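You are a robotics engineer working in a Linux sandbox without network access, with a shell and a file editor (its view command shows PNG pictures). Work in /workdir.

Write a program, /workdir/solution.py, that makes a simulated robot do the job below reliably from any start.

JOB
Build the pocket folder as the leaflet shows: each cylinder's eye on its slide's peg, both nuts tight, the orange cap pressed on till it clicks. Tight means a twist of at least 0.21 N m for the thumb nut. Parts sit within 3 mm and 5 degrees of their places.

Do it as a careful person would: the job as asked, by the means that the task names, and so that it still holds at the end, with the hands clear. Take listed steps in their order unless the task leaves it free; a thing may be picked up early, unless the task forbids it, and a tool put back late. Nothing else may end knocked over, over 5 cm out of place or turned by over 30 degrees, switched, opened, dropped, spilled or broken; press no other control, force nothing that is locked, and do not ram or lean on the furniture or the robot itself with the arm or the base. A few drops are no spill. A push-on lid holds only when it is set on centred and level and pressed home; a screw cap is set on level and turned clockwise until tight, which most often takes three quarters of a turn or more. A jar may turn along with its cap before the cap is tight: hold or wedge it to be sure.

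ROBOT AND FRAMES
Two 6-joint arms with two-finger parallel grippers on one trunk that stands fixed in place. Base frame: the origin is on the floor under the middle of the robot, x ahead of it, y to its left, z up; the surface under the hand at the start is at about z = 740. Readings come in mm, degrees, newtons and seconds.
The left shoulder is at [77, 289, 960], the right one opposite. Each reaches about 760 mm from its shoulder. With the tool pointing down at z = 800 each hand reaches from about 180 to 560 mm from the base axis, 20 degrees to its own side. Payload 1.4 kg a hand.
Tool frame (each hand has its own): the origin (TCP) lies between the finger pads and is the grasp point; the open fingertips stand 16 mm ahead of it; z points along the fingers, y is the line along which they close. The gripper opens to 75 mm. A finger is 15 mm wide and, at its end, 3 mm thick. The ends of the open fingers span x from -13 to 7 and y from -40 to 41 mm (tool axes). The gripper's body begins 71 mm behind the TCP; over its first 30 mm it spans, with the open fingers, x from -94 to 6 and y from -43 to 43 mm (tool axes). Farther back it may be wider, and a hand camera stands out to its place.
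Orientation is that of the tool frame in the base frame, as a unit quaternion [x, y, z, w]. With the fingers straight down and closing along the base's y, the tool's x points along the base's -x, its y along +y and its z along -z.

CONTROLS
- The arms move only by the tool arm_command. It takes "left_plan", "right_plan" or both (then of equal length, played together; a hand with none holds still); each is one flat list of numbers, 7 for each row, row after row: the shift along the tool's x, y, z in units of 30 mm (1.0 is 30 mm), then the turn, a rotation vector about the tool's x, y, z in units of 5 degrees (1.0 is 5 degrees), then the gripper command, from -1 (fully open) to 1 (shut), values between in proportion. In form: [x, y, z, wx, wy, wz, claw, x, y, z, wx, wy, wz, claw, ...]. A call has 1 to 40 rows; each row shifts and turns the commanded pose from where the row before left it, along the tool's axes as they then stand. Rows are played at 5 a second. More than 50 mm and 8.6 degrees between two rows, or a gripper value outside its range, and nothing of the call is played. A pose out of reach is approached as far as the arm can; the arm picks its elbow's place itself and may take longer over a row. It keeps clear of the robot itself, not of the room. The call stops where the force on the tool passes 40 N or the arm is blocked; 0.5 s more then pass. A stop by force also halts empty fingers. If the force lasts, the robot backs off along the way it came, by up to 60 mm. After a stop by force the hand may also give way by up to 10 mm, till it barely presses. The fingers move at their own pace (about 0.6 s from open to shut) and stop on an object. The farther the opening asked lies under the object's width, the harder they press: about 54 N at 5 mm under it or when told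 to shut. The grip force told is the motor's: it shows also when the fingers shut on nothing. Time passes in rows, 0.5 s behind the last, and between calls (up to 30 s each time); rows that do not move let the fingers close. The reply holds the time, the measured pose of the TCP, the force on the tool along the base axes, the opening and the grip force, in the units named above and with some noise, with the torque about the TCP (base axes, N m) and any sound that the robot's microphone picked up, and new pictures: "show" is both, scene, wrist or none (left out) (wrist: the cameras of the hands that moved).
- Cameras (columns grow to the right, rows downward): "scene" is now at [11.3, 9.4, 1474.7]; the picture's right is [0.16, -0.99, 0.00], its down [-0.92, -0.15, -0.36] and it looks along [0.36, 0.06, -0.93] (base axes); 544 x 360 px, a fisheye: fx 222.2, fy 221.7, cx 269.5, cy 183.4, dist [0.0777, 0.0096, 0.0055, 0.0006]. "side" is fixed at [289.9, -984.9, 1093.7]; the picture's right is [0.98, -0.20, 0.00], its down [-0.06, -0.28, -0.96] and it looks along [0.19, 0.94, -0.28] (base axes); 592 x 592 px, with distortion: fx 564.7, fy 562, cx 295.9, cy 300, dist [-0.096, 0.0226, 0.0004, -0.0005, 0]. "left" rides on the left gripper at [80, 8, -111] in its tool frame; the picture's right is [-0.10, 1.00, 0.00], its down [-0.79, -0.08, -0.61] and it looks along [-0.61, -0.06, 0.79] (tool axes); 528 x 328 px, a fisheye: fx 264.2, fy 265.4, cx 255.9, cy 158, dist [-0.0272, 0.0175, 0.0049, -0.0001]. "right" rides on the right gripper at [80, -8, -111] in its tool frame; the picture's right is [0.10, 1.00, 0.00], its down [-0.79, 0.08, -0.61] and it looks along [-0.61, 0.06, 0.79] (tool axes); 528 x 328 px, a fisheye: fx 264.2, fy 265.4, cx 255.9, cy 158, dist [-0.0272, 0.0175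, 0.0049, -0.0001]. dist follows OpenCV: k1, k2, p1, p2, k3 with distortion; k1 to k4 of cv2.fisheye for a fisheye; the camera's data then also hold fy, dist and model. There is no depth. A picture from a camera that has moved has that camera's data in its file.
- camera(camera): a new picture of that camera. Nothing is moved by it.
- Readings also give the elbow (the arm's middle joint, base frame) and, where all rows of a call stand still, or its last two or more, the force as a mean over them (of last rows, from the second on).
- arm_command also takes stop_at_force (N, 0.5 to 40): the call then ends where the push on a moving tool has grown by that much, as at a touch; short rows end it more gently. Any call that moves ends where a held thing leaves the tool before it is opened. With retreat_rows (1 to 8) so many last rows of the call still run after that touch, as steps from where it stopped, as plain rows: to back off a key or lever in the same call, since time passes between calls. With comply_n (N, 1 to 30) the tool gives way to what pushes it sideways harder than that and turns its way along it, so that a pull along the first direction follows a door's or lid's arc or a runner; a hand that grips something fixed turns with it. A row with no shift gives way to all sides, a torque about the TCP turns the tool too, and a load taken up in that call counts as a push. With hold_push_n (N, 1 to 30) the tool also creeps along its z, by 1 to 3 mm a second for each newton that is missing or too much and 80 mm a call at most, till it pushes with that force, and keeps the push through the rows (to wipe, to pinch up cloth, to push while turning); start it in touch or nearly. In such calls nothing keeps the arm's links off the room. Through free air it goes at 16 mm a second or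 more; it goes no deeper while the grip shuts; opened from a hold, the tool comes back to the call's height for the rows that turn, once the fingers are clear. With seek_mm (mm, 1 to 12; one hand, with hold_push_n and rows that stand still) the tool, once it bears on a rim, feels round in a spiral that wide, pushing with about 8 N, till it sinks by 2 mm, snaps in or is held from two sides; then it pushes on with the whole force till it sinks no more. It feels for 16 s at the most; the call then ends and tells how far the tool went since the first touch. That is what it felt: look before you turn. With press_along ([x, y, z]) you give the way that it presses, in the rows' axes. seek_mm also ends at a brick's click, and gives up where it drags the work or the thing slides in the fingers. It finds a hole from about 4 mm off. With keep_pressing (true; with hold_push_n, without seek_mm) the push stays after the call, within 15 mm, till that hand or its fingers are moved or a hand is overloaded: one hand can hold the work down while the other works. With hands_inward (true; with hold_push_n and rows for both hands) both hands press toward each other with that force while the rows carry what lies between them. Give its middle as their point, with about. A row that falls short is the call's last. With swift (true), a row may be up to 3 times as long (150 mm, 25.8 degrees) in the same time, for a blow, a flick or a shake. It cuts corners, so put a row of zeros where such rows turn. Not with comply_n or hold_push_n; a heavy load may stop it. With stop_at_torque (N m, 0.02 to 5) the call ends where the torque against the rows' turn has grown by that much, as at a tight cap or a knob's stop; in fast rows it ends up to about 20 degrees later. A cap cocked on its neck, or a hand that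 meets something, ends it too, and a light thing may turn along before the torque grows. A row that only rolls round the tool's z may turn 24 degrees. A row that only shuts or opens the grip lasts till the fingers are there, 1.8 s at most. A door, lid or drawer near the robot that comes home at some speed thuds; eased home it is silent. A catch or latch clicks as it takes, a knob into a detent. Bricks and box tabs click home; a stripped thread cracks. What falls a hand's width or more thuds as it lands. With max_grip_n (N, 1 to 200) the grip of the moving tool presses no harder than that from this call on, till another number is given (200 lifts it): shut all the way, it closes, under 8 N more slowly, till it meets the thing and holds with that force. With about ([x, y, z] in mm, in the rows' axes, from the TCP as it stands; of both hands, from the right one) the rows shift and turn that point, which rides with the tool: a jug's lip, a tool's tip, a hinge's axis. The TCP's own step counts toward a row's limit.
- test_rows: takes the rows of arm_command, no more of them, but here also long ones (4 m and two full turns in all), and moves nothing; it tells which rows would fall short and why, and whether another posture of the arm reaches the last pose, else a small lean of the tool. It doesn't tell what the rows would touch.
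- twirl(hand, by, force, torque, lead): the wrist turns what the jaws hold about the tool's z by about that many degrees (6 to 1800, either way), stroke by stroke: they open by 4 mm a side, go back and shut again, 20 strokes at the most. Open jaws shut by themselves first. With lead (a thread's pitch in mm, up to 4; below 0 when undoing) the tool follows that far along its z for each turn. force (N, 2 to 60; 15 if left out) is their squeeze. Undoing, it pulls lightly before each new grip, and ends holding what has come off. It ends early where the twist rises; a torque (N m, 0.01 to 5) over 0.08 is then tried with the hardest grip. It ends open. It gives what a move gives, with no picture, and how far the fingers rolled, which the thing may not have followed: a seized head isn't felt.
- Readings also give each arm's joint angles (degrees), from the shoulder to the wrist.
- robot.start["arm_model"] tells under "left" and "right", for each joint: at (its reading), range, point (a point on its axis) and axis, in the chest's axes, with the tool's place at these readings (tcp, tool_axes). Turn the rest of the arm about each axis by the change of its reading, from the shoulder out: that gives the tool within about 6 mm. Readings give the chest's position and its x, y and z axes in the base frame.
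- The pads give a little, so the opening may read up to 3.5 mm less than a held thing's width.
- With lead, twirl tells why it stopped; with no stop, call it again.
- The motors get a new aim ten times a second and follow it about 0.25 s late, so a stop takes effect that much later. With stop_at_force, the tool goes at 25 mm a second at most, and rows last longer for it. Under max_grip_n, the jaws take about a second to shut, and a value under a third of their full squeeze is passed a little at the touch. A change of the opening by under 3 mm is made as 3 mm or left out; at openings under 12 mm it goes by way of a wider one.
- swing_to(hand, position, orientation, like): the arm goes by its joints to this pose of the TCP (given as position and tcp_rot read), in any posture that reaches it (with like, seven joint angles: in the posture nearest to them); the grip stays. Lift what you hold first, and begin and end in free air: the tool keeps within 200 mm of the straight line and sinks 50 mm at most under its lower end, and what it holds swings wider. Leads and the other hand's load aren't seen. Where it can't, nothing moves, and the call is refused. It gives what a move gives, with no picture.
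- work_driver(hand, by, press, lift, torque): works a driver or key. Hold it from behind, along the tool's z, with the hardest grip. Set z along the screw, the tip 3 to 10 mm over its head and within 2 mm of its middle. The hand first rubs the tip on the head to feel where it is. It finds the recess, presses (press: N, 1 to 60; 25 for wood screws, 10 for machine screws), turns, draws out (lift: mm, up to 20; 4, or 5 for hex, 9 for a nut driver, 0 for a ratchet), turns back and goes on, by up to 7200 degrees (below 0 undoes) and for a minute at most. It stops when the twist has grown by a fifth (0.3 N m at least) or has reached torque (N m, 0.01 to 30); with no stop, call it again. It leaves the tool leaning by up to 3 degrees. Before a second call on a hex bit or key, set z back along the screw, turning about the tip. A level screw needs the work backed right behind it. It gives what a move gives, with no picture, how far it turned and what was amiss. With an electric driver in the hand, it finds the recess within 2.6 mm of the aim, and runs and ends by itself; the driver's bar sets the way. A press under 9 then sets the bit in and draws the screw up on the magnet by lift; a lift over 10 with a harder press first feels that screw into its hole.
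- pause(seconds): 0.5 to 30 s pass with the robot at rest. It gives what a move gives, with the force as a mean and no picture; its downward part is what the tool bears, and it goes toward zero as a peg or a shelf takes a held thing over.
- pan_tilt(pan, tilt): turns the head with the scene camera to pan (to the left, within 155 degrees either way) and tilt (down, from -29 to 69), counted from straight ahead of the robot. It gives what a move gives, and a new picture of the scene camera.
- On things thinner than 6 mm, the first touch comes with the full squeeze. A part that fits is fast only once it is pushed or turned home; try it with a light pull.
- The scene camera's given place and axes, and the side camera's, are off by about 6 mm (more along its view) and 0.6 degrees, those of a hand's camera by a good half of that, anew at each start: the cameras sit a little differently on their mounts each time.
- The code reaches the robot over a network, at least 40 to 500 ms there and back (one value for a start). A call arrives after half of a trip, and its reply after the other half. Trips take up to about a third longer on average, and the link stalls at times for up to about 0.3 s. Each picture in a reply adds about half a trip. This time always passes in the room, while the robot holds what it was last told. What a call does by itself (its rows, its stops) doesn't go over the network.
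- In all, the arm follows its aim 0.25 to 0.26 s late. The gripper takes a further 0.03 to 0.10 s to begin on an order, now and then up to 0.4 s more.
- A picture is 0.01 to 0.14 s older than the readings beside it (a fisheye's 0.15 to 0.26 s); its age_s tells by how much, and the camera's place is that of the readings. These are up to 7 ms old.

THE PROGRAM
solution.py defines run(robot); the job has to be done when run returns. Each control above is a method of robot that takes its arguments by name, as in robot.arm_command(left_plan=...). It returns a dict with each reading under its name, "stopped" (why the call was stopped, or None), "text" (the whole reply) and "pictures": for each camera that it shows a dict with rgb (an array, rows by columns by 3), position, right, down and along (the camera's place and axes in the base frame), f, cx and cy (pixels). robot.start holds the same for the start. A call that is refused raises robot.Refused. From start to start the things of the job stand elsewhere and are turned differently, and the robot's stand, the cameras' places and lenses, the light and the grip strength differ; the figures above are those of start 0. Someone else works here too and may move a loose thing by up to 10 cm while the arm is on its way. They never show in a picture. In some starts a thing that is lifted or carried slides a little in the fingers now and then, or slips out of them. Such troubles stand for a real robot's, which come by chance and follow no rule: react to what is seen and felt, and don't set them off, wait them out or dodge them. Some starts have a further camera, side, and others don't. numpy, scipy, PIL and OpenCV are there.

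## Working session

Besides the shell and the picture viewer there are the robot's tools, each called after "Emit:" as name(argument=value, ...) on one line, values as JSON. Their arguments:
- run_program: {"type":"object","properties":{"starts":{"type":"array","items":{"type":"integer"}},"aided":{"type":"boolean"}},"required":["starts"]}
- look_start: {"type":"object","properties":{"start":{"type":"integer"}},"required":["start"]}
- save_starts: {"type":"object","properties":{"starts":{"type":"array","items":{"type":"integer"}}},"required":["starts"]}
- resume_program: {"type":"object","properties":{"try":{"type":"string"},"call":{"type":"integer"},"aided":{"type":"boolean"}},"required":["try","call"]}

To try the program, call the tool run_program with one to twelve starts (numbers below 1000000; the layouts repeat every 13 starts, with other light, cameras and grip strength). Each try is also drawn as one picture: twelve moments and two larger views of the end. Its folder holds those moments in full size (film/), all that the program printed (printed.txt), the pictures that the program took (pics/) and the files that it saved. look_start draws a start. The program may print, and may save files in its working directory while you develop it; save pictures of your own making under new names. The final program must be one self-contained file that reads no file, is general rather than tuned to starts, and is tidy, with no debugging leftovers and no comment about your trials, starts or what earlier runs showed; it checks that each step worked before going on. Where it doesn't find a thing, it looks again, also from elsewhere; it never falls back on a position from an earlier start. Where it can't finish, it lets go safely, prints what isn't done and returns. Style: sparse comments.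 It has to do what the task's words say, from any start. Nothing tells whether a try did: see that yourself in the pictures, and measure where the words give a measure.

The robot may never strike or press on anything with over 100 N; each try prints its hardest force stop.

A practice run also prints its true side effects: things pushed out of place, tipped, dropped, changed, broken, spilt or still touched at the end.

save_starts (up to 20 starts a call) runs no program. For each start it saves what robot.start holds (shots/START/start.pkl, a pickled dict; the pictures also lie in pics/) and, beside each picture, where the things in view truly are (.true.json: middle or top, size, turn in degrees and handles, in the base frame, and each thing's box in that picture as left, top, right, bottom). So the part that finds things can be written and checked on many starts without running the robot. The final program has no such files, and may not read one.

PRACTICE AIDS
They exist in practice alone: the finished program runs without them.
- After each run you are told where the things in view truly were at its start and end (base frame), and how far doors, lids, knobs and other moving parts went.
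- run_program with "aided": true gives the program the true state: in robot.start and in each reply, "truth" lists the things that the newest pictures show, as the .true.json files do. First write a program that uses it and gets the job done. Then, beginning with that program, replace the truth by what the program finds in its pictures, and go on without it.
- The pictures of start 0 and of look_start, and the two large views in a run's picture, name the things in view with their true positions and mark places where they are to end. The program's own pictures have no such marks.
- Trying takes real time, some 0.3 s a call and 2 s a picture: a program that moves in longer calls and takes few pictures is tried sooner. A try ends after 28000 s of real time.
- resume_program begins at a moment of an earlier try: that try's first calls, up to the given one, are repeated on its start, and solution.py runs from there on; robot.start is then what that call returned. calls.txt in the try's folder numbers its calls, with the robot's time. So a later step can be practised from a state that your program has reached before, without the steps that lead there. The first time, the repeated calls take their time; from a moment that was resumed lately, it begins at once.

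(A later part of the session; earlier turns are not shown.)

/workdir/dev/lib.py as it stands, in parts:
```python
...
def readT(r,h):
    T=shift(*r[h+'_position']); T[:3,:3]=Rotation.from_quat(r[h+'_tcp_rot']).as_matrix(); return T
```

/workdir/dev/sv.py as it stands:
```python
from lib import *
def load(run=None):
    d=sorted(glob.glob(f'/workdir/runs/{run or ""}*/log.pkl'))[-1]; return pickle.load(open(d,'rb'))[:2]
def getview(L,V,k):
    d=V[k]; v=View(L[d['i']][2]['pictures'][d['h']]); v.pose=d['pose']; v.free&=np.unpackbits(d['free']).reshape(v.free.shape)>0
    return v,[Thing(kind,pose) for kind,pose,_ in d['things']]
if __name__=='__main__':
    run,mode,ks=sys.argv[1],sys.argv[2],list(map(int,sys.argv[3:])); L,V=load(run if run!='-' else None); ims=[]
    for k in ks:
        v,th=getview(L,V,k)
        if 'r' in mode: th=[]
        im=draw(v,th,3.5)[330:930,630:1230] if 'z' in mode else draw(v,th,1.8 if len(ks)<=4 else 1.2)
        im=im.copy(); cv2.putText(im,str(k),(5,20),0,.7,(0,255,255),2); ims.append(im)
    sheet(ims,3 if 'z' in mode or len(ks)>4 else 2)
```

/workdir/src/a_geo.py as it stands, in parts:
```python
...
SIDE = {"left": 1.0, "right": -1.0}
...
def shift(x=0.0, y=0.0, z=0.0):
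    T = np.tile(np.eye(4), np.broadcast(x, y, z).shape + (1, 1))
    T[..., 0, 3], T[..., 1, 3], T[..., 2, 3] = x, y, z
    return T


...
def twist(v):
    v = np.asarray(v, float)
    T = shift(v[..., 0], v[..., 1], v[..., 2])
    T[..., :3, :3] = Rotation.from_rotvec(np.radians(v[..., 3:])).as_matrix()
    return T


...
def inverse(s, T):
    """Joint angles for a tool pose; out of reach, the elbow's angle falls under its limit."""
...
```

```bash
cd /workdir; cut -c1-210 runs/014_start0/printed.txt | head -230
```

```text
   look 0 #5 8s r [ 1.2 16.4  5.4  3.  -3.4  2.1] pla:0.94/329
 new cylinder [353.31 -81.75 756.85] 0.44 []
 new cylinder [ 649.67 -359.35  756.85] 0.63 []
 new cylinder [ 668.92 -279.12  756.85] 0.66 []
 new long slide [562.16 430.18 752.1 ] 0.33 []
 new cap [ 516.67 -340.46  751.  ] 0.63 []
 new template [355.59 274.38 750.  ] 0.75 []
 new nut [ 441.92 -239.84  747.38] 0.59 []
 new nut [ 567.42 -280.45  747.37] 0.55 []
 new sleeve [ 634.06 -217.62  750.7 ] 0.51 []
   look 1 #7 11s r [-5.6 -2.6  0.1  0.5 -0.1 -0.2] pla:0.91/354 cyl:0.96/158 cap:0.88/15 tem:0.96/128 nut:0.83/50 nut:0.81/38 sle:0.88/20
 new cylinder [353.58 -82.18 756.85] 0.78 [('cylinder', np.float64(0.44))]
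 new cylinder [ 668.83 -279.34  756.85] 0.71 [('cylinder', np.float64(0.66))]
 new short slide [356.92  68.94 752.1 ] 0.44 []
 new long slide [563.07 432.33 752.1 ] 0.56 [('long slide', np.float64(0.33))]
   look 2 #9 15s r [ 0.3  0.6  2.6 -0.6  0.3  0.5] pla:0.91/393 cyl:0.96/112 nut?:0.81/8 nut:0.81/67 sle:0.94/46 cyl:0.88/126 cyl:0.91/101 sho:0.92/61
 new short slide [356.34  68.59 752.1 ] 0.62 [('short slide', np.float64(0.44))]
   look 3 #11 19s r [ 0.2  1.3 -1.6 -0.4 -0.2  0. ] pla:0.89/87 nut:0.78/42 cyl:0.95/93 sho:0.91/56
 new cylinder [ 286.98 -178.53  756.85] 0.68 []
 new sleeve [ 424.05 -363.92  750.7 ] 0.49 []
   look 4 #13 23s r [-1.   1.4  1.6 -0.5  0.1 -0. ] pla:0.85/279 nut:0.80/41 cyl:0.94/80 cyl:0.97/94 sle:0.83/27
 new bar [ 563.8  -474.47  744.7 ] 0.35 []
   look 5 #15 26s r [-0.5 -0.6  0.4 -0.1  0.2  0.3] pla:0.90/421 cyl:0.95/84 cap:0.94/45 nut:0.92/62 nut:0.76/59 sle:0.92/41 cyl:0.88/89 bar:0.97/75
 new short slide [654.62 257.38 752.1 ] 0.52 []
 new short slide [757.1  345.98 752.1 ] 0.36 []
 new bar [ 562.99 -472.52  744.7 ] 0.65 [('bar', np.float64(0.35))]
   look 6 #17 30s r [ 0.1  0.1  0.6 -0.1  0.   0. ] pla:0.90/36 cyl:0.87/87 cap:0.95/40 nut:0.84/46 sle:0.93/33 cyl:0.88/75 sle:0.91/36 bar:0.97/60
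   look 7 #20 36s l [-0.   1.4  4.  -2.6  2.  -0.6] pla:0.93/382 nut:0.72/36 cyl:0.91/104 lon:0.89/16 sho:0.98/97 cyl:0.90/89 sho:0.89/63
 new long slide [757.45 345.5  752.1 ] 0.51 [('short slide', np.float64(0.36))]
   look 8 #22 39s l [ 4.2 -1.1  0.4  0.2  0.1  0.3] pla:0.89/359 tem:0.93/87 nut:0.78/44 nut?:0.63/9 cyl:0.91/137 sho:0.87/117 cyl:0.90/103 sle:0.88/31
   look 9 #24 43s l [-0.5  0.   2.2 -0.6  0.  -0.4] pla:0.87/346 tem?:0.60/3 cyl:0.81/76 sho:0.92/78 sho:0.88/86 lon:0.89/73
   look 10 #26 47s l [-0.8  3.6 -3.3 -0.8  0.2 -0.3] pla:0.85/78 tem:0.95/144 cyl:0.89/78 sho:0.86/70
 new long slide [563.26 434.02 752.1 ] 0.59 [('long slide', np.float64(0.56))]
 new short slide [655.39 256.44 752.1 ] 0.53 [('short slide', np.float64(0.52))]
   look 11 #28 51s l [ 2.3  3.   0.4 -0.5 -0.4 -0. ] pla:0.85/219 tem:0.98/133 sho:0.96/60
 new long slide [562.66 432.22 752.1 ] 0.65 [('long slide', np.float64(0.59))]
   look 12 #30 54s l [-0.2 -0.4  0.7 -0.1 -0.  -0.2] pla:0.88/350 lon:0.88/60 sho:0.93/72 lon:0.98/95
   look 13 #32 57s l [-0.2  0.1  0.2  0.  -0.  -0.1] pla:0.32/1 sho:0.93/57 lon:0.93/86
 new long slide [752.09 343.19 752.1 ] 0.56 [('long slide', np.float64(0.51))]
CHECKPOINT 32 before template 57s
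PLAN template [355.65 273.01 750.  ] 1.562370694813783 left True (np.float64(19.999999999999993), array([ 10.25,  22.43, 133.35,  19.55, 107.87,  64.58]), array([ 36.26,  70.6 ,  40.08,  55.51, 100.87,  32.81])
   look 14 #34 61s l [ 3.3 -0.6 -1.7  0.2  0.   0.2] pla:0.85/126 tem:0.93/183 sho:0.88/52 lon?:0.57/4
   look 15 #37 66s l [-0.9 -0.1  1.3 -0.   0.2 -0.2] pla:0.77/60 tem:0.95/225
 down [-0.79  0.46  0.77 -0.03 -0.1  -0.75] -0.45524932251203154
   look 16 #39 68s l [-0.4  0.   0.1 -0.1 -0.  -0.1] pla:0.83/61 tem:0.93/197
 shut 16.0 [-1.04 -0.19  0.86  0.07 -0.26 -0.54]
CHECKPOINT 40 held template 70s
   look 17 #42 75s l [ 1.7 -3.  -0.   0.3 -0.3  0.3] pla:0.89/571 tem:0.93/196 [ 0.1 -0.1  0.1  0.  -0.1  0.1]
   look 18 #44 77s l [-0.6  1.4  0.7 -0.4  0.1 -0.3] pla:0.88/548 tem:0.92/194 [ 0.   0.  -0.  -0.   0.   0.1]
 hover [-4.89 -4.54  9.6  -1.22  0.96  0.65]
   look 19 #46 80s l [ 0.2  0.8 -0.6 -0.1  0.1 -0. ] pla:0.89/540 tem:0.91/191 [ 0.1 -0.2  0.1 -0.8 -0.6  0.2]
 touch 0 [-4.1  -4.06  8.12 -1.84 -0.13  0.06] [9.6, -5.1, 6.8]
   look 20 #48 82s l [-0.4  0.7  0.5 -0.2 -0.1 -0.1] pla:0.88/554 tem:0.93/191 [-0. -0. -0. -0. -0. -0.]
 hover [-6.9  -8.03 16.48 -2.76  0.62  0.71]
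   look 21 #50 84s l [ 0.4 -0.8 -0.3  0.2  0.2  0. ] pla:0.83/557 tem:0.87/175 [ 0.  -0.1 -0.  -0.   0.   0. ]
 touch 1 [ 0.08  0.24  1.22 -0.09  0.34  0.13] [1.4, -0.6, 1.4]
   look 22 #52 86s l [ 0.   0.1 -0.2 -0.   0.   0. ] pla:0.84/558 tem:0.92/183 [-0.1  0.  -0.  -0.  -0.   0. ]
 touch 1 [ 0.11  0.3   1.09 -0.06  0.29  0.15] [3.8, -2.3, 4.0]
   look 23 #56 90s l [-1.7  0.2  2.1 -0.3 -0.3 -0.1] pla:0.84/544 tem:0.96/157
SEATED template [ 0.    0.32  0.54  0.33 -0.04  0.11]
CHECKPOINT 56 before long slide 90s
PLAN long slide [560.44 430.89 752.1 ] 2.873226219822927 left True (np.float64(40.00000000000001), array([ -7.74,  49.47,  91.49,  11.17, 116.24,  34.68]), array([ 48.73,  71.39,  43.18,  39.46, 118.16,  39.71]
   look 24 #59 96s l [ 0.5 -0.6 -0.2  0.2  0.   0. ] lon:0.89/120 lon:0.96/85
   look 25 #62 102s l [ 0.1 -0.  -0.9  0.2 -0.1  0.1] lon:0.89/125
 down [-1.73 -2.02 -2.55  0.61 -0.3   0.32] 3.064668970277239
   look 26 #65 104s l [-0.   0.3 -0.1  0.  -0.  -0. ] lon:0.91/102
 shut 42.1 [-0.17  0.02  0.66 -0.02 -0.68 -0.16]
CHECKPOINT 66 held long slide 107s
   look 27 #68 113s l [ 1.1 -1.  -2.4  0.3 -0.2  0.4] pla:0.80/492 lon:0.83/106 [-0.1  0.1  0.3  0.3  0.1  0.2]
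   look 28 #70 116s l [ 0.4  0.5  1.8 -0.1  0.1 -0.2] pla:0.78/487 lon:0.81/106 [-0.1  0.4 -0.2  0.1  0.3  0. ]
 hover [-0.77 -0.44 13.75 -0.84  0.1  -0.07]
   look 29 #72 118s l [-0.4  0.2  0.7 -0.1  0.  -0. ] pla:0.75/484 lon:0.89/96 [-0.1  0.6 -0.2  0.1  0.1 -0.1]
 touch 0 [-1.39  1.91  3.5   0.48  0.41  0.21] [-0.9, 0.8, 2.8]
   look 30 #74 120s l [-0.   2.  -0.8 -0.1 -0.   0. ] pla:0.71/480 lon:0.87/96 [ 0.  -0.   0.  -0.  -0.1 -0. ]
 touch 0 [-0.85  2.02  2.41  1.12  0.58  0.3 ] [-1.3, 0.0, 4.3]
   look 31 #76 122s l [-0.4 -1.   0.5  0.  -0.  -0.1] pla:0.77/482 lon:0.90/96 [ 0.   0.1 -0.   0.  -0.1 -0.1]
 hover [-1.47  1.4   1.52  0.73  0.77  0.19]
   look 32 #78 124s l [ 0.4 -1.4  0.8  0.1  0.1  0. ] pla:0.76/483 lon:0.89/96 [-0.1 -0.4  0.2 -0.   0.   0.2]
 touch 1 [-1.26  1.52  1.    0.36  0.16  0.52] [1.7, 1.2, 2.4]
   look 33 #82 129s l [-1.3  0.6 -0.4 -0.2  0.1 -0.2] pla:0.86/498 lon:0.85/124
SEATED long slide [-0.89  0.61  0.01  0.21  0.56  0.35]
CHECKPOINT 82 before long slide 129s
PLAN long slide [753.44 341.27 752.1 ] 10.067893149657813 left False (np.float64(50.0), array([-2.67, 80.78, 34.87, 16.9 , 92.03, -0.05]), array([  2.19,  43.24, 111.86, -13.48, 120.73,  28.48]))
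   look 34 #84 135s l [-0.2 -0.9 -1.1  0.4 -0.1  0. ] lon:0.94/132
   look 35 #87 141s l [-0.8  0.1 -1.2  0.4 -0.1 -0.1] lon:0.87/121
 down [-2.75 -0.64 -2.37 -0.03 -0.1   0.  ] 3.6307431919261717
   look 36 #90 144s l [ 0.1  0.4 -0.2  0.1 -0.   0. ] lon:0.85/109
 shut 21.4 [ 2.34  0.09  2.19  0.01 -0.04  0.07]
   look 37 #93 149s l [-0.  0.  0. -0. -0.  0.] lon:0.78/109 [ 1.7 -0.1  0.3 -0.1 -1.4 -0.1]
PLAN long slide [554.58 361.79 752.1 ] 1.1970581462044718 left True (np.float64(10.000000000000012), array([ -5.7 ,  64.77,  54.4 ,  57.72,  81.45, -56.31]), array([26.12, 62.77, 55.4 , 55.5 , 93.64, 24.01]))
   look 38 #101 164s l [-0.9  1.7 -0.8  0.1  0.   0. ] pla:0.87/154 sho:0.93/54 sho:0.85/83 lon:0.90/149
   look 39 #104 170s l [ 0.  -0.9 -0.4  0.   0.1 -0.3] pla:0.80/150 lon:0.90/152
 down [ 0.63  2.49 -1.19 -0.45 -0.06 -0.58] 1.0664722494591388
   look 40 #106 172s l [ 0.2  0.  -0.3  0.   0.   0. ] pla:0.87/164 lon:0.91/128
 shut 42.5 [ 0.45  0.35 -0.53 -0.31  0.01 -0.23]
CHECKPOINT 107 held long slide 174s
   look 41 #109 178s l [ 0.5 -0.6  0.3  0.1 -0.1  0. ] pla:0.85/485 lon:0.92/128 [-0.1  0.   0.  -0.1  0.   0.3]
   look 42 #111 180s l [ 0.6  0.3  0.3 -0.   0.   0. ] pla:0.83/477 lon:0.90/128 [-0.   0.   0.   0.  -0.1  0.1]
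 hover [ 1.52 -1.01 12.38 -0.09 -0.57 -0.07]
   look 43 #113 182s l [-0.2  0.3  0.2 -0.1  0.  -0.1] pla:0.84/488 lon:0.87/128 [-0.1  0.1  0.2 -0.1  0.1  0. ]
 touch 0 [ 1.21  0.38  5.82 -0.04  0.06  0.1 ] [1.5, 0.8, 4.9]
   look 44 #115 184s l [-0.2  0.7 -0.6 -0.1  0.  -0. ] pla:0.86/455 lon:0.93/128 [ 0.2 -0.3 -0.3 -0.3 -0.2 -0.1]
 hover [ 3.95  6.48  7.84  1.15 -0.95  0.21]
   look 45 #117 187s l [ 0.2 -0.4  0.4  0.1  0.   0. ] pla:0.86/485 lon:0.92/128 [-0.   0.1  0.1  0.  -0.1  0.1]
 touch 1 [ 0.45 -0.33  5.78  0.22 -0.32  0.33] [4.5, -2.0, 6.8]
   look 46 #119 189s l [ 0.1  0.4 -0.4 -0.  -0.   0. ] pla:0.87/459 lon:0.93/128 [ 0.1 -0.3 -0.4 -0.3 -0.1 -0.1]
 hover [ 3.22  4.64  8.48  1.31 -1.08  0.16]
   look 47 #121 192s l [ 0.  -0.2  0.3  0.  -0.   0. ] pla:0.89/457 lon:0.90/128 [-0.1  0.2  0.3  0.1  0.   0.2]
 touch 2 [ 0.8   2.26  5.85  0.67 -0.23 -0.17] [5.7, -1.5, 7.4]
   look 48 #123 194s l [ 0.   0.2 -0.3 -0.1 -0.   0. ] pla:0.88/449 lon:0.91/128 [ 0.1 -0.2 -0.3 -0.2 -0.  -0.2]
 hover [ 3.32  6.5   8.96  1.72 -0.88 -0.13]
   look 49 #125 196s l [-0.1 -0.4  0.4  0.1  0.1 -0. ] pla:0.87/472 lon:0.90/106 [-0.  -0.1 -0.  -0.3 -0.1 -0.1]
 touch 3 [-0.65 -1.22 -0.44 -0.37 -0.25 -0.15] [2.9, -0.1, 2.4]
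   look 50 #129 201s l [-0.4  0.2  0.3 -0.2 -0.  -0. ] pla:0.85/457 lon:0.87/124
SEATED long slide [-0.4  -0.98 -0.76 -0.53  0.05 -0.42]
CHECKPOINT 129 before short slide 201s
PLAN short slide [357.32  68.82 752.1 ] 4.902486703240701 right True (np.float64(25.000000000000004), array([  48.32,   56.44,   69.44,   57.47,   64.56, -108.87]), array([ 27.59,  72.7 ,  35.03,  53.65, 108.77
   look 51 #132 212s r [ 0.  -0.5 -0.2  0.   0.3  0.3] pla:0.88/55 cyl:0.94/138 sho:0.95/118
   look 52 #135 218s r [ 0.4 -0.2 -2.7  0.6  0.1  0. ] pla:0.79/99 sho:0.88/118
 down [ 2.2  -0.14 -2.96  0.42  0.74  0.35] 1.7512164253012088
   look 53 #137 220s r [-0.2  0.5 -0.4  0.2  0.1 -0. ] pla:0.78/100 sho:0.88/103
 shut 21.1 [ 2.65  0.03 -3.33  0.2   1.05  0.02]
CHECKPOINT 138 held short slide 222s
   look 54 #140 230s r [-7.  -0.5 -0.2  0.6 -0.8  0.5] pla:0.80/432 sho:0.84/103 [ 0.7  0.  -0.5  0.1 -0.6 -0.1]
   look 55 #142 233s r [-5.3 -0.3  0.6  0.5 -0.6  0.3] pla:0.83/416 sho:0.90/101 [-0.5  0.1  0.4  0.1  0.2 -0.1]
 hover [-17.73 -28.05   4.05  -4.63   4.08  -0.93]
   look 56 #144 236s r [-0.6  0.1 -1.4  0.   0.  -0.1] pla:0.85/434 sho:0.87/102 [ 0.3 -0.   0.   0.2  0.  -0.2]
 touch 0 [-24.45 -28.59   4.76  -5.85   3.99   0.3 ] [-3.9, -1.9, 8.3]
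   look 57 #146 238s r [ 1.1 -1.1  2.  -0.2  0.   0.2] pla:0.87/378 sho:0.89/101 [-0.3  0.1  0.2  0.1  0.1  0.1]
 hover [-33.78 -40.78   5.92  -8.26   5.89  -0.28]
   look 58 #148 241s r [-1.1  0.9  0.1  0.3 -0.3  0. ] pla:0.85/398 sho:0.83/102 [ 0.  -0.   0.   0.1  0.3  0.1]
 touch 1 [-53.01 -72.9   14.36 -14.64  10.6   -0.61] [5.0, 2.0, 9.8]
   look 59 #150 242s r [-0.1  0.5  0.  -0.  -0.   0.1] pla:0.80/397 sho:0.81/102 [ 0.   0.  -0.   0.1  0.   0.1]
 hover [-53.05 -72.91  14.33 -14.54  10.64  -0.62]
   look 60 #152 245s r [-0.2  0.4 -0.5 -0.   0.   0. ] pla:0.84/406 sho:0.80/101 [ 0.6  0.3 -0.4  0.2 -0.2  0.4]
 touch 2 [-53.27 -73.43  14.22 -15.06   9.99   0.32] [-1.6, -0.9, 10.3]
   look 61 #154 247s r [ 0.   0.4 -0.7 -0.2  0.1  0.1] pla:0.83/392 sho:0.95/100 [-0.8 -0.2  0.6 -0.1  0.4  0.3]
 hover [-49.72 -68.3   13.19 -14.07   9.5    0.53]
   look 62 #156 250s r [-0.6  0.1  0.2  0.2 -0.2  0.1] pla:0.83/388 sho:0.95/100 [-0.1  0.1  0.1  0.2 -0.   0.3]
 touch 3 [-49.75 -68.64  13.12 -13.59   9.45  -0.46] [0.1, -0.7, 12.1]
   look 63 #158 251s r [ 0.  -0.1 -0.1  0.  -0.   0. ] pla:0.83/388 sho:0.93/100 [ 0.1  0.1 -0.   0.2 -0.1  0.2]
 hover [-49.64 -68.62  13.05 -13.36   9.41  -0.25]
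   look 64 #160 254s r [-0.3  0.3 -0.2  0.  -0.  -0. ] pla:0.83/387 sho:0.91/98 [-0.4  0.1  0.   0.3  1.7 -0.2]
 touch 4 [-49.71 -68.67  12.86 -13.44  10.53  -0.6 ] [-2.6, -0.5, 15.0]
   look 65 #162 256s r [ 1.7 -0.9  0.4 -0.2  0.2  0. ] pla:0.61/385 sho:0.84/97 [ 0.2 -0.  -0.2  0.   1.2 -0.1]
 hover [-48.5  -69.29  12.22 -13.24  11.86  -1.23]
   look 66 #164 259s r [-1.8  1.  -1.5  0.2 -0.2 -0. ] pla:0.81/387 sho:0.92/96 [-0.9 -0.   0.3  0.   2.5 -0.2]
 touch 5 [-49.44 -68.41  12.58 -15.34  11.85  -0.01] [-1.1, 0.5, 17.4]
   look 67 #166 261s r [ 2.4 -0.5  0.1 -0.6  0.5 -0.2] pla:0.81/388 sho:0.90/96 [-0.1  0.1 -0.1  0.   1.4  0.2]
 hover [-49.86 -69.47  12.86 -15.72  13.33  -0.35]
   look 68 #168 265s r [-2.1  0.5 -1.2  0.5 -0.3  0.1] pla:0.85/375 sho:0.87/93 [-0.  -0.2 -0.3  0.1  5.9 -0.1]
 touch 6 [-46.06 -69.85  10.47 -18.21  15.69   0.16] [-0.8, 2.8, 19.6]
   look 69 #170 267s r [-0.2 -1.8  3.5  0.1 -0.2 -0.4] pla:0.78/380 sho:0.83/94 [ 0.2 -0.5 -0.1 -0.1  0.2 -0.8]
 hover [-47.07 -72.94  12.34 -19.05  15.93  -0.96]
   look 70 #172 270s r [-1.7  4.6 -2.9 -0.3 -0.2  0.6] pla:0.85/318 sho:0.83/86 [-2.2  0.3  0.9  0.2  7.8 -0.3]
 touch 7 [-43.39 -72.37  12.44 -25.53  16.74   1.09] [0.9, 5.2, 23.1]
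   look 71 #174 273s r [ 1.4  3.5  2.5 -1.1  0.1  1. ] pla:0.83/325 sho:0.82/86 [-0.7  0.2  0.1 -0.   0.2  0.2]
 hover [-44.54 -72.85  12.88 -24.55  18.07   0.39]
   look 72 #176 277s r [-3.9  3.7 -2.9 -0.2 -0.1  0. ] pla:0.67/290 sho:0.82/86 [ 1.7 -0.2 -0.4  0.8 -0.5 -0.5]
 touch 8 [-40.87 -70.85  14.42 -33.16   8.04   4.59] [-2.8, 10.0, 30.6]
   look 73 #178 280s r [ 1.5 -3.4  2.6  0.4 -0.1 -0.1] pla:0.87/308 sho:0.80/86 [ 0.5  0.  -0.2  0.2 -0.1  0.3]
 hover [-42.25 -72.29  13.86 -30.31  11.25   3.69]
   look 74 #180 283s r [-4.8  5.4 -4.2 -0.3 -0.4  0.2] pla:0.84/298 sho:0.83/85 [ 1.1  0.1 -0.   0.3 -0.4  0. ]
 touch 9 [-40.36 -70.85  14.62 -32.07   6.49   3.49] [-8.8, 7.8, 35.4]
   look 75 #182 286s r [ 3.4  3.3  4.5 -0.7  0.2  1.1] pla:0.84/297 sho:0.84/85 [-0.1 -0.  -0.1  0.1  0.3  0.3]
 hover [-40.87 -72.32  12.43 -27.1   11.46   0.31]
  !! 183 arm_command stopped in row 8 (right hand): the force on the tool passed its limit at 50 N (the readings are from after the stop); the commanded pose is now the measured one ["right joints allow a turn 
Traceback (most recent call last):
  File "solution.py", line 1283, in run
    try: Job(REC[0]).build()
         ~~~~~~~~~~~~~~~~~^^
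  File "solution.py", line 1226, in build
    self.carry_on()
    ~~~~~~~~~~~~~^^
  File "solution.py", line 1232, in carry_on
    del seats[self.install(kind, seats, entry)]
              ~~~~~~~~~~~~^^^^^^^^^^^^^^^^^^^^
  File "solution.py", line 1213, in install
    self.insert(arm, goal, entry)
    ~~~~~~~~~~~^^^^^^^^^^^^^^^^^^
  File "solution.py", line 1179, in insert
    arm.arrive(seat @ twist(bias) @ shift(z=entry + 4) @ inv(arm.hold), 13)
    ~~~~~~~~~~^^^^^^^^^^^^^^^^^^^^^^^^^^^^^^^^^^^^^^^^^^^^^^^^^^^^^^^^^^^^^
  File "solution.py", line 794, in arrive
    self.play(path + [aim + down * d for d in np.linspace(0, depth, int(np.ceil(depth / 5)) + 1)[1:]])
    ~~~~~~~~~^^^^^^^^^^^^^^^^^^^^^^^^^^^^^^^^^^^^^^^^^^^^^^^^^^^^^^^^^^^^^^^^^^^^^^^^^^^^^^^^^^^^^^^^^
  File "solution.py", line 761, in play
    raise Trouble("the %s arm fell short: %s" % (self.name, reply["stopped"] or "out of reach"))
<run_path>.Trouble: the right arm fell short: stopped in row 8 (right hand): the force on the tool passed its limit at 50 N (the readings are from after the stop); the commanded pose is now the measured one
```

```bash
cd /workdir/dev && grep "^PLAN short" ../runs/014_start0/printed.txt; cat > j1.py <<'E'
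from sv import *
L,V=load(sys.argv[1]); h=sys.argv[2]; s=SIDE[h]; lo,hi=int(sys.argv[3]),int(sys.argv[4]); C=None
for i,(n,k,r) in enumerate(L):
    if n=='swing_to' and k['hand']==h:
        C=shift(*k['position']); C[:3,:3]=Rotation.from_quat(k['orientation']).as_matrix()
    if n=='arm_command' and h+'_plan' in k:
        P=[]
        for row in np.reshape(k[h+'_plan'],(-1,7)): C=C@twist(row[:6]*[30,30,30,5,5,5]); P.append(C)
        if lo<=i<=hi:
            q=np.delete(r[h+'_joint angles'],2); a=inverse(s,C)
            print(i,len(P),'q',q,'aim-q',a-q,'cmd-read',C[:3,3]-readT(r,h)[:3,3],r[h+'_contact_force'])
            if 'p' in sys.argv[5:]: print('     path',*[(p[:3,3]-C[:3,3]).round(0) for p in P])
E
python3 j1.py 014 right 129 152 p; echo; python3 j1.py 014 left 40 129
```

```text
PLAN short slide [357.32  68.82 752.1 ] 4.902486703240701 right True (np.float64(25.000000000000004), array([  48.32,   56.44,   69.44,   57.47,   64.56, -108.87]), array([ 27.59,  72.7 ,  35.03,  53.65, 108.77,  47.12]))
131 30 q [  48.7   51.7   66.8   64.2   64.  -109.7] aim-q [-0.02  1.48 -1.28 -0.46 -0.73 -0.64] cmd-read [ 1.84  5.73 -5.76] [-7.1, -7.0, 0.1]
     path [ -56. -584.  136.] [ -40. -574.  132.] [ -24. -563.  129.] [  -9. -550.  125.] [   5. -537.  121.] [  20. -522.  117.] [  33. -506.  113.] [  46. -489.  109.] [  58. -471.  104.] [  69. -452.   99.] [  79. -431.   94.] [  88. -410.   89.] [  96. -387.   84.] [ 102. -363.   79.] [ 107. -339.   74.] [ 110. -314.   68.] [ 111. -288.   63.] [ 111. -262.   57.] [ 109. -235.   52.] [ 105. -208.   46.] [  99. -181.   40.] [  91. -153.   34.] [  81. -126.   29.] [  69. -100.   23.] [ 55. -74.  17.] [ 38. -48.  11.] [ 20. -24.   6.] [ 0. -0.  0.] [ 0. -0.  0.] [0. 0. 0.]
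133 7 q [  48.3   53.5   68.7   60.2   64.9 -108.1] aim-q [ 0.44  1.22  0.93 -0.88  0.74  0.49] cmd-read [ -4.51  -3.63 -13.71] [1.2, -0.1, 2.6]
     path [10.  9. 35.] [10.  9. 35.] [ 3.  3. 17.] [ 0. -0.  7.] [ 0. -0.  2.] [ 0.  0. -0.] [0. 0. 0.]
134 13 q [  48.4   55.7   70.5   56.6   64.6 -108.8] aim-q [ 0.43  1.32  0.72 -0.8   0.83  0.71] cmd-read [ -5.04  -4.12 -13.83] [1.4, -0.7, 2.8]
     path [ 7.  5. 40.] [11. 10. 57.] [11. 10. 57.] [ 4.  4. 39.] [ 1.  0. 29.] [ 1.  0. 24.] [ 1.  0. 22.] [ 1.  0. 17.] [ 1.  0. 13.] [0. 0. 9.] [0. 0. 4.] [0. 0. 0.] [0. 0. 0.]
136 3 q [  48.4   55.7   70.5   56.6   64.7 -108.6] aim-q [ 0.43  1.32  0.72 -0.8   0.73  0.51] cmd-read [ -5.14  -3.92 -13.73] [0.9, -0.6, 4.6]
     path [0. 0. 0.] [0. 0. 0.] [0. 0. 0.]
138 7 q [  48.5   54.1   69.1   61.3   65.2 -108.5] aim-q [ 0.27 -1.91 -1.33  0.94  0.24  0.35] cmd-read [ 4.17  7.29 20.39] [-0.4, -0.9, -4.4]
     path [ -3.  -3. -42.] [ -1.  -1. -33.] [  0.   1. -23.] [  0.   1. -15.] [ 0.  0. -8.] [-0. -0.  0.] [0. 0. 0.]
139 36 q [ 28.4  72.1  29.7  61.4 107.8  48.1] aim-q [-0.23  1.66 -2.15  1.04  0.74  0.52] cmd-read [ 1.95 -4.01 -5.49] [-4.9, -2.3, -0.6]
     path [-213.  134.   32.] [-203.  129.   32.] [-194.  123.   32.] [-185.  117.   32.] [-176.  111.   33.] [-168.  106.   34.] [-160.  100.   34.] [-153.   94.   35.] [-145.   89.   36.] [-138.   84.   37.] [-132.   79.   38.] [-125.   74.   40.] [-119.   69.   41.] [-113.   65.   42.] [-106.   61.   43.] [-100.   57.   44.] [-94.  53.  45.] [-87.  50.  46.] [-81.  46.  47.] [-74.  43.  48.] [-68.  40.  49.] [-61.  37.  51.] [-53.  34.  52.] [-46.  31.  53.] [-38.  28.  54.] [-30.  25.  55.] [-21.  21.  57.] [-13.  17.  59.] [-4. 14. 60.] [ 6.  9. 62.] [15.  5. 65.] [11.  4. 43.] [ 6.  2. 21.] [-0.  0.  0.] [-0.  0.  0.] [0. 0.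 0.]
141 9 q [ 28.2  79.8  18.4  70.2 107.6  47.5] aim-q [ 0.45  2.14 -1.4  -0.96  0.99  0.49] cmd-read [  2.36   2.98 -12.67] [-4.8, -2.5, 2.9]
     path [ 0. -6. 25.] [-13. -13.  22.] [-26. -21.  21.] [-26. -21.  21.] [-15. -11.  12.] [-8. -5.  6.] [-2. -1.  2.] [ 0. -0.  0.] [0. 0. 0.]
143 11 q [ 29.   81.   16.1  72.2 108.3  46.8] aim-q [ 0.06  2.82  0.9  -6.06  0.68  0.76] cmd-read [ 12.15   5.97 -28.35] [-3.9, -1.9, 8.3]
     path [-22. -17.  24.] [-40. -28.  34.] [-40. -28.  34.] [-29. -19.  24.] [-23. -13.  18.] [-17. -10.  13.] [-15.  -8.  12.] [-10.  -5.   8.] [-5. -3.  4.] [0. 0. 0.] [0. 0. 0.]
145 7 q [ 29.   80.   17.3  75.8 108.4  47.5] aim-q [ 0.04 -1.54 -0.3   3.33  0.58  0.05] cmd-read [-7.04 -4.96 15.2 ] [1.8, 0.2, -4.0]
     path [ 28.  16. -37.] [ 22.  12. -27.] [ 16.   9. -17.] [10.  6. -7.] [ 5.  3. -4.] [0. 0. 0.] [0. 0. 0.]
147 11 q [ 28.8  78.5  20.   82.7 108.7  47.4] aim-q [ 0.    5.63 -3.    4.3   0.44  0.15] cmd-read [-20.67 -12.48 -31.02] [5.0, 2.0, 9.8]
     path [27. 13. 35.] [10.  0. 31.] [10.  0. 31.] [ 8.  2. 22.] [ 6.  3. 17.] [ 5.  2. 13.] [ 4.  2. 11.] [3. 1. 7.] [1. 1. 4.] [-0.  0.  0.] [0. 0. 0.]
149 3 q [ 28.8  78.4  20.   82.7 108.7  47.5] aim-q [-0.    3.05 -3.    4.3   0.44  0.04] cmd-read [-12.94  -8.75 -10.35] [-2.5, -2.3, 2.5]
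     path [ -4.  -2. -11.] [ 0. -0.  0.] [0. 0. 0.]
151 10 q [ 29.1  78.3  20.6  82.6 109.4  47.2] aim-q [-0.04  6.98 -3.6   4.4   0.13  0.18] cmd-read [-23.11 -13.62 -39.17] [-1.6, -0.9, 10.3]
     path [11.  1. 30.] [11.  1. 30.] [ 8.  2. 21.] [ 6.  3. 16.] [ 5.  2. 12.] [ 4.  2. 10.] [3. 1. 7.] [1. 1. 3.] [-0.  0.  0.] [0. 0. 0.]

40 6 q [ 10.4  18.8 131.9  26.4 108.3  65.6] aim-q [ 0.24 -1.99 -1.58  1.    0.63  0.18] cmd-read [13.27 -1.92 14.17] [-0.6, 0.7, -7.9]
41 18 q [ 36.4  70.5  36.3  62.  101.6  34.5] aim-q [ 0.29 -0.19 -1.71 -0.02  0.36 -0.34] cmd-read [ 5.82 -6.06 10.12] [-10.7, 8.9, -3.9]
43 7 q [ 36.3  71.3  36.1  60.2 101.3  33.9] aim-q [ 0.35  0.13 -0.04 -1.5   0.87  0.51] cmd-read [ 4.69 -4.78  0.19] [-0.1, 1.1, -1.3]
45 11 q [ 36.2  70.8  37.9  58.4 100.6  33. ] aim-q [ 0.53  0.82  1.18 -3.77  1.38  1.02] cmd-read [  5.42  -6.42 -11.46] [9.6, -5.1, 6.8]
47 5 q [ 36.2  70.6  35.7  62.  100.9  33.7] aim-q [ 0.52 -1.02 -0.8  -0.02  1.07  0.31] cmd-read [ 4.59 -5.57 13.61] [0.6, 0.2, -3.4]
49 10 q [ 36.8  71.6  38.1  56.3 102.2  33.2] aim-q [ 0.43  0.15  1.26 -2.64  1.04  0.67] cmd-read [ 2.7  -4.06 -6.6 ] [1.4, -0.6, 1.4]
51 2 q [ 36.8  71.6  38.1  56.2 102.2  33.2] aim-q [ 0.43  0.4   1.72 -3.25  1.04  0.67] cmd-read [  2.54  -3.96 -10.51] [3.8, -2.3, 4.0]
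53 2 q [ 36.7  71.5  38.1  56.3 102.1  33.1] aim-q [ 0.09 -0.09 -0.29 -0.28 -0.03 -0.25] cmd-read [ 1.48 -2.54  2.6 ] [1.5, -2.2, 1.6]
54 2 q [ 36.7  71.5  38.1  56.3 102.1  33.2] aim-q [ 0.09 -0.09 -0.29 -0.28 -0.03 -0.35] cmd-read [ 1.58 -2.44  2.5 ] [-1.1, 0.2, -0.3]
55 7 q [ 36.7  71.3  31.3  64.  102.2  33.2] aim-q [ 0.06 -0.45 -1.08  1.28 -0.14 -0.39] cmd-read [-0.88 -0.88  8.55] [-0.7, 0.2, -1.3]
57 20 q [ -7.4  43.5  88.4  20.1 115.1  33.7] aim-q [ 0.11  0.76  0.63 -0.71 -0.02 -0.42] cmd-read [-3.19 -1.16 -8.11] [0.0, 0.2, 2.2]
58 2 q [ -7.4  43.5  88.4  20.1 115.1  33.7] aim-q [ 0.11  0.76  0.63 -0.71 -0.02 -0.42] cmd-read [-3.19 -1.36 -8.11] [0.6, 0.0, 1.7]
60 7 q [ -7.7  45.9  90.5  13.3 115.8  33.6] aim-q [ 0.36  1.2   0.74 -1.07  0.76  0.49] cmd-read [ -3.98  -1.64 -12.02] [0.1, 0.6, 2.8]
61 12 q [ -7.6  49.3  91.5   9.9 115.8  33.6] aim-q [ 0.26  1.09  0.79 -1.08  0.68  0.43] cmd-read [ -4.77  -1.65 -10.73] [0.4, 0.7, 3.6]
63 3 q [ -7.6  49.9  91.5   9.2 115.9  33.6] aim-q [ 0.26  1.32  0.87 -1.28  0.58  0.43] cmd-read [ -5.41  -1.66 -13.09] [-0.5, 0.6, 3.3]
64 3 q [ -7.6  50.   91.5   9.1 116.3  33.6] aim-q [ 0.26  1.22  0.87 -1.18  0.18  0.43] cmd-read [ -5.31  -2.76 -12.99] [-0.7, -0.8, 4.9]
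66 7 q [ -7.6  47.9  90.8  14.7 116.3  33.6] aim-q [ 0.26 -2.52 -0.91 -0.02  0.18  0.43] cmd-read [13.98 -0.28 25.55] [-0.5, -0.3, -5.6]
67 28 q [ 49.2  69.5  42.8  42.1 117.9  39.7] aim-q [ 0.    0.37 -1.43 -1.61  1.65  0.53] cmd-read [10.27 -5.42  7.06] [-7.2, 10.5, -0.8]
69 7 q [ 48.6  70.8  41.5  41.4 117.5  39.8] aim-q [ 0.42  0.48  1.2  -2.3   1.68  0.4 ] cmd-read [ 1.25 -1.   -7.77] [1.6, -0.3, 0.7]
71 10 q [ 48.8  70.8  44.1  38.1 118.7  39.8] aim-q [ 0.41  1.41  1.05 -2.7   0.76  0.44] cmd-read [ -0.69  -2.07 -15.17] [-0.9, 0.8, 2.8]
73 3 q [ 49.   71.2  44.4  37.3 119.3  39.8] aim-q [ 0.22  1.6   1.06 -2.8   0.17  0.45] cmd-read [ -1.14  -1.41 -17.96] [-1.3, 0.0, 4.3]
75 5 q [ 49.   71.3  43.5  38.4 119.2  39.8] aim-q [ 0.2  -2.22 -0.99  2.28  0.26  0.43] cmd-read [ 0.79 -3.5  24.75] [-1.0, 1.9, -4.6]
77 10 q [ 48.9  71.1  44.1  37.9 118.6  40. ] aim-q [ 0.32  1.05  1.34 -2.17  0.45  0.54] cmd-read [ -2.57  -1.17 -14.29] [1.7, 1.2, 2.4]
79 2 q [ 48.8  71.3  43.7  38.1 118.6  40. ] aim-q [ 0.1  -0.19  0.51 -0.66  0.13 -0.38] cmd-read [-0.21 -1.1   0.31] [-6.0, 6.7, -0.3]
80 2 q [ 48.7  71.2  43.9  38.  118.6  39.9] aim-q [ 0.2  -0.09  0.31 -0.56  0.13 -0.28] cmd-read [-0.21 -1.5   0.31] [-1.3, 1.4, -0.7]
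81 7 q [ 48.7  69.9  40.2  44.4 118.6  39.8] aim-q [ 0.16 -2.26 -0.56  0.81  0.11 -0.22] cmd-read [ 2.59 -4.25 24.39] [-1.1, 1.3, -2.9]
83 24 q [-2.5 75.4 33.5 23.4 93.7 -0.8] aim-q [ 0.31  1.47 -0.43  0.06 -0.26 -0.64] cmd-read [ -2.1   -3.97 -13.42] [-5.0, -0.2, 1.7]
85 7 q [-2.5 76.5 37.4 17.1 93.   0.2] aim-q [ 0.31  1.12  1.2  -1.42  0.61  0.52] cmd-read [ -3.97  -2.82 -17.88] [1.6, 0.5, 2.7]
86 13 q [-2.6 78.9 38.1 14.7 92.5  0.3] aim-q [ 0.38  1.35  1.02 -1.43  0.65  0.45] cmd-read [ -4.81  -3.22 -18.67] [0.3, 1.4, 3.8]
88 3 q [-2.6 79.4 38.2 13.7 92.5  0.3] aim-q [ 0.38  1.7   0.73 -1.08  0.65  0.45] cmd-read [ -5.57  -3.13 -20.8 ] [1.7, 0.4, 3.2]
89 3 q [-2.6 79.7 38.2 13.7 92.6  0.4] aim-q [ 0.38  1.4   0.73 -1.08  0.55  0.35] cmd-read [ -4.77  -3.23 -18.3 ] [0.7, 0.5, 3.6]
91 8 q [-2.6 77.8 39.7 16.8 92.6  0.5] aim-q [ 0.38 -2.31 -0.62  1.15  0.55  0.25] cmd-read [ 6.42 -2.38 27.37] [14.5, 0.4, -5.8]
92 12 q [  2.3  39.7 112.2  -8.1 120.4  28.5] aim-q [ 0.29 -2.46  0.52 -2.33  1.39  0.56] cmd-read [12.42  0.49 22.14] [5.4, 0.6, -4.2]
94 7 q [  2.1  41.6 111.8  -9.2 119.5  29. ] aim-q [ 0.35  0.54  0.25 -1.88  1.53  0.69] cmd-read [ 3.13  0.83 -0.53] [1.3, 1.2, 1.6]
95 13 q [  2.4  44.2 111.  -14.  121.4  29.3] aim-q [ 0.06  1.49  0.72 -1.25  0.03  0.51] cmd-read [ -5.68  -0.66 -12.44] [-0.6, -0.6, 5.4]
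96 2 q [  2.3  44.2 111.  -14.  121.4  29.3] aim-q [ 0.09  0.01 -0.08 -0.43  0.08 -0.32] cmd-read [ 1.81 -0.37  1.11] [-0.8, -0.9, 0.8]
97 2 q [  2.3  44.1 111.  -14.  121.4  29.3] aim-q [ 0.09  0.11 -0.08 -0.43  0.08 -0.32] cmd-read [ 1.81 -0.07  1.11] [0.6, 0.2, 0.2]
98 6 q [  2.3  38.6 110.2  -6.8 121.4  29.2] aim-q [ 0.08 -1.67 -0.43  0.66  0.07 -0.23] cmd-read [ 5.27 -0.19 14.68] [-0.3, 1.4, -4.1]
99 21 q [ -5.1  61.2  50.2  65.3  83.3 -57.2] aim-q [-0.15  1.02 -0.65  0.72 -0.52 -0.5 ] cmd-read [-2.57 -0.19 -5.87] [-11.9, -1.1, -0.4]
100 2 q [ -5.1  61.2  50.2  65.5  83.3 -57.3] aim-q [-0.15  1.02 -0.65  0.52 -0.52 -0.4 ] cmd-read [-1.67  0.01 -6.17] [-8.6, -1.3, -0.2]
102 7 q [ -5.5  62.6  52.8  59.6  82.1 -55.7] aim-q [ 0.3   1.66  0.07 -0.3   0.66  0.51] cmd-read [ -4.59  -1.37 -14.3 ] [-0.1, 0.5, 3.3]
103 12 q [ -5.6  65.2  53.8  57.5  81.7 -55.8] aim-q [ 0.39  1.25  0.71 -0.86  0.7   0.55] cmd-read [ -4.97  -2.21 -13.24] [-0.4, 1.4, 2.5]
105 3 q [ -5.6  65.3  53.6  57.6  81.7 -55.7] aim-q [ 0.39  1.15  0.91 -0.96  0.7   0.45] cmd-read [ -4.97  -2.01 -12.44] [-5.4, 0.1, 2.7]
107 7 q [ -5.5  64.8  51.7  62.2  81.7 -55.7] aim-q [ 0.29 -2.5  -1.25  0.98  0.7   0.45] cmd-read [ 9.42 -0.16 25.87] [-0.7, 0.3, -4.4]
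108 15 q [26.6 61.7 52.7 61.1 94.4 24.1] aim-q [ 0.06  0.41 -0.59 -0.05  0.47  0.68] cmd-read [ 2.17 -0.4  -1.23] [-4.2, 3.2, -0.8]
110 7 q [26.4 62.2 53.7 58.2 94.4 24. ] aim-q [ 0.25  0.82  0.42 -0.71  0.5   0.71] cmd-read [-2.05 -0.52 -8.75] [0.7, 0.3, 0.6]
112 10 q [26.3 62.2 55.4 56.5 93.9 24. ] aim-q [ 0.38  1.89  0.65 -2.12  0.63  0.8 ] cmd-read [ -1.7   -1.52 -18.92] [1.5, 0.8, 4.9]
114 5 q [26.3 62.2 54.5 59.  94.  24.3] aim-q [ 0.36 -1.77 -1.13  0.64  0.53  0.49] cmd-read [ 6.75 -5.24 19.06] [-2.1, 1.5, -3.7]
116 10 q [26.3 63.2 53.4 58.  93.8 24.2] aim-q [ 0.35  1.48  1.71 -2.85  0.52  0.53] cmd-read [ -2.75  -0.84 -19.85] [4.5, -2.0, 6.8]
118 5 q [26.2 63.3 52.1 60.6 93.8 24.2] aim-q [ 0.44 -1.81 -0.78  0.54  0.52  0.52] cmd-read [ 5.58 -4.95 18.26] [-3.3, 2.5, -4.1]
120 10 q [26.2 63.2 53.4 58.5 93.3 23.7] aim-q [ 0.39  1.51  1.57 -3.22  0.64  0.84] cmd-read [ -0.55  -1.81 -19.56] [5.7, -1.5, 7.4]
122 5 q [26.2 63.4 52.  61.1 93.3 23.9] aim-q [ 0.38 -1.9  -0.66  0.53  0.64  0.63] cmd-read [ 5.05 -4.69 17.85] [-3.6, 2.0, -3.0]
124 10 q [26.3 63.9 53.4 57.2 93.4 24. ] aim-q [ 0.26  1.1   1.02 -1.75  0.53  0.64] cmd-read [ -2.29  -0.72 -13.8 ] [2.9, -0.1, 2.4]
126 2 q [26.2 63.9 53.3 57.3 93.4 23.9] aim-q [ 0.06  0.14 -0.13 -0.05 -0.17 -0.27] cmd-read [-0.34 -0.61 -0.8 ] [-0.7, 0.8, 0.6]
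127 2 q [26.2 63.9 53.2 57.3 93.3 23.9] aim-q [ 0.06  0.14 -0.03 -0.05 -0.07 -0.27] cmd-read [-0.44 -0.61 -0.8 ] [-1.7, 0.6, -0.1]
128 7 q [26.1 62.5 49.3 63.8 93.3 23.8] aim-q [ 0.12 -1.88 -1.08  1.16 -0.07 -0.2 ] cmd-read [ 4.25 -2.97 19.74] [-0.8, 0.4, -3.5]
```

```bash
cd /workdir/dev && python3 sv.py 014 - 54 55 56 58
```

```text
(no output)
```

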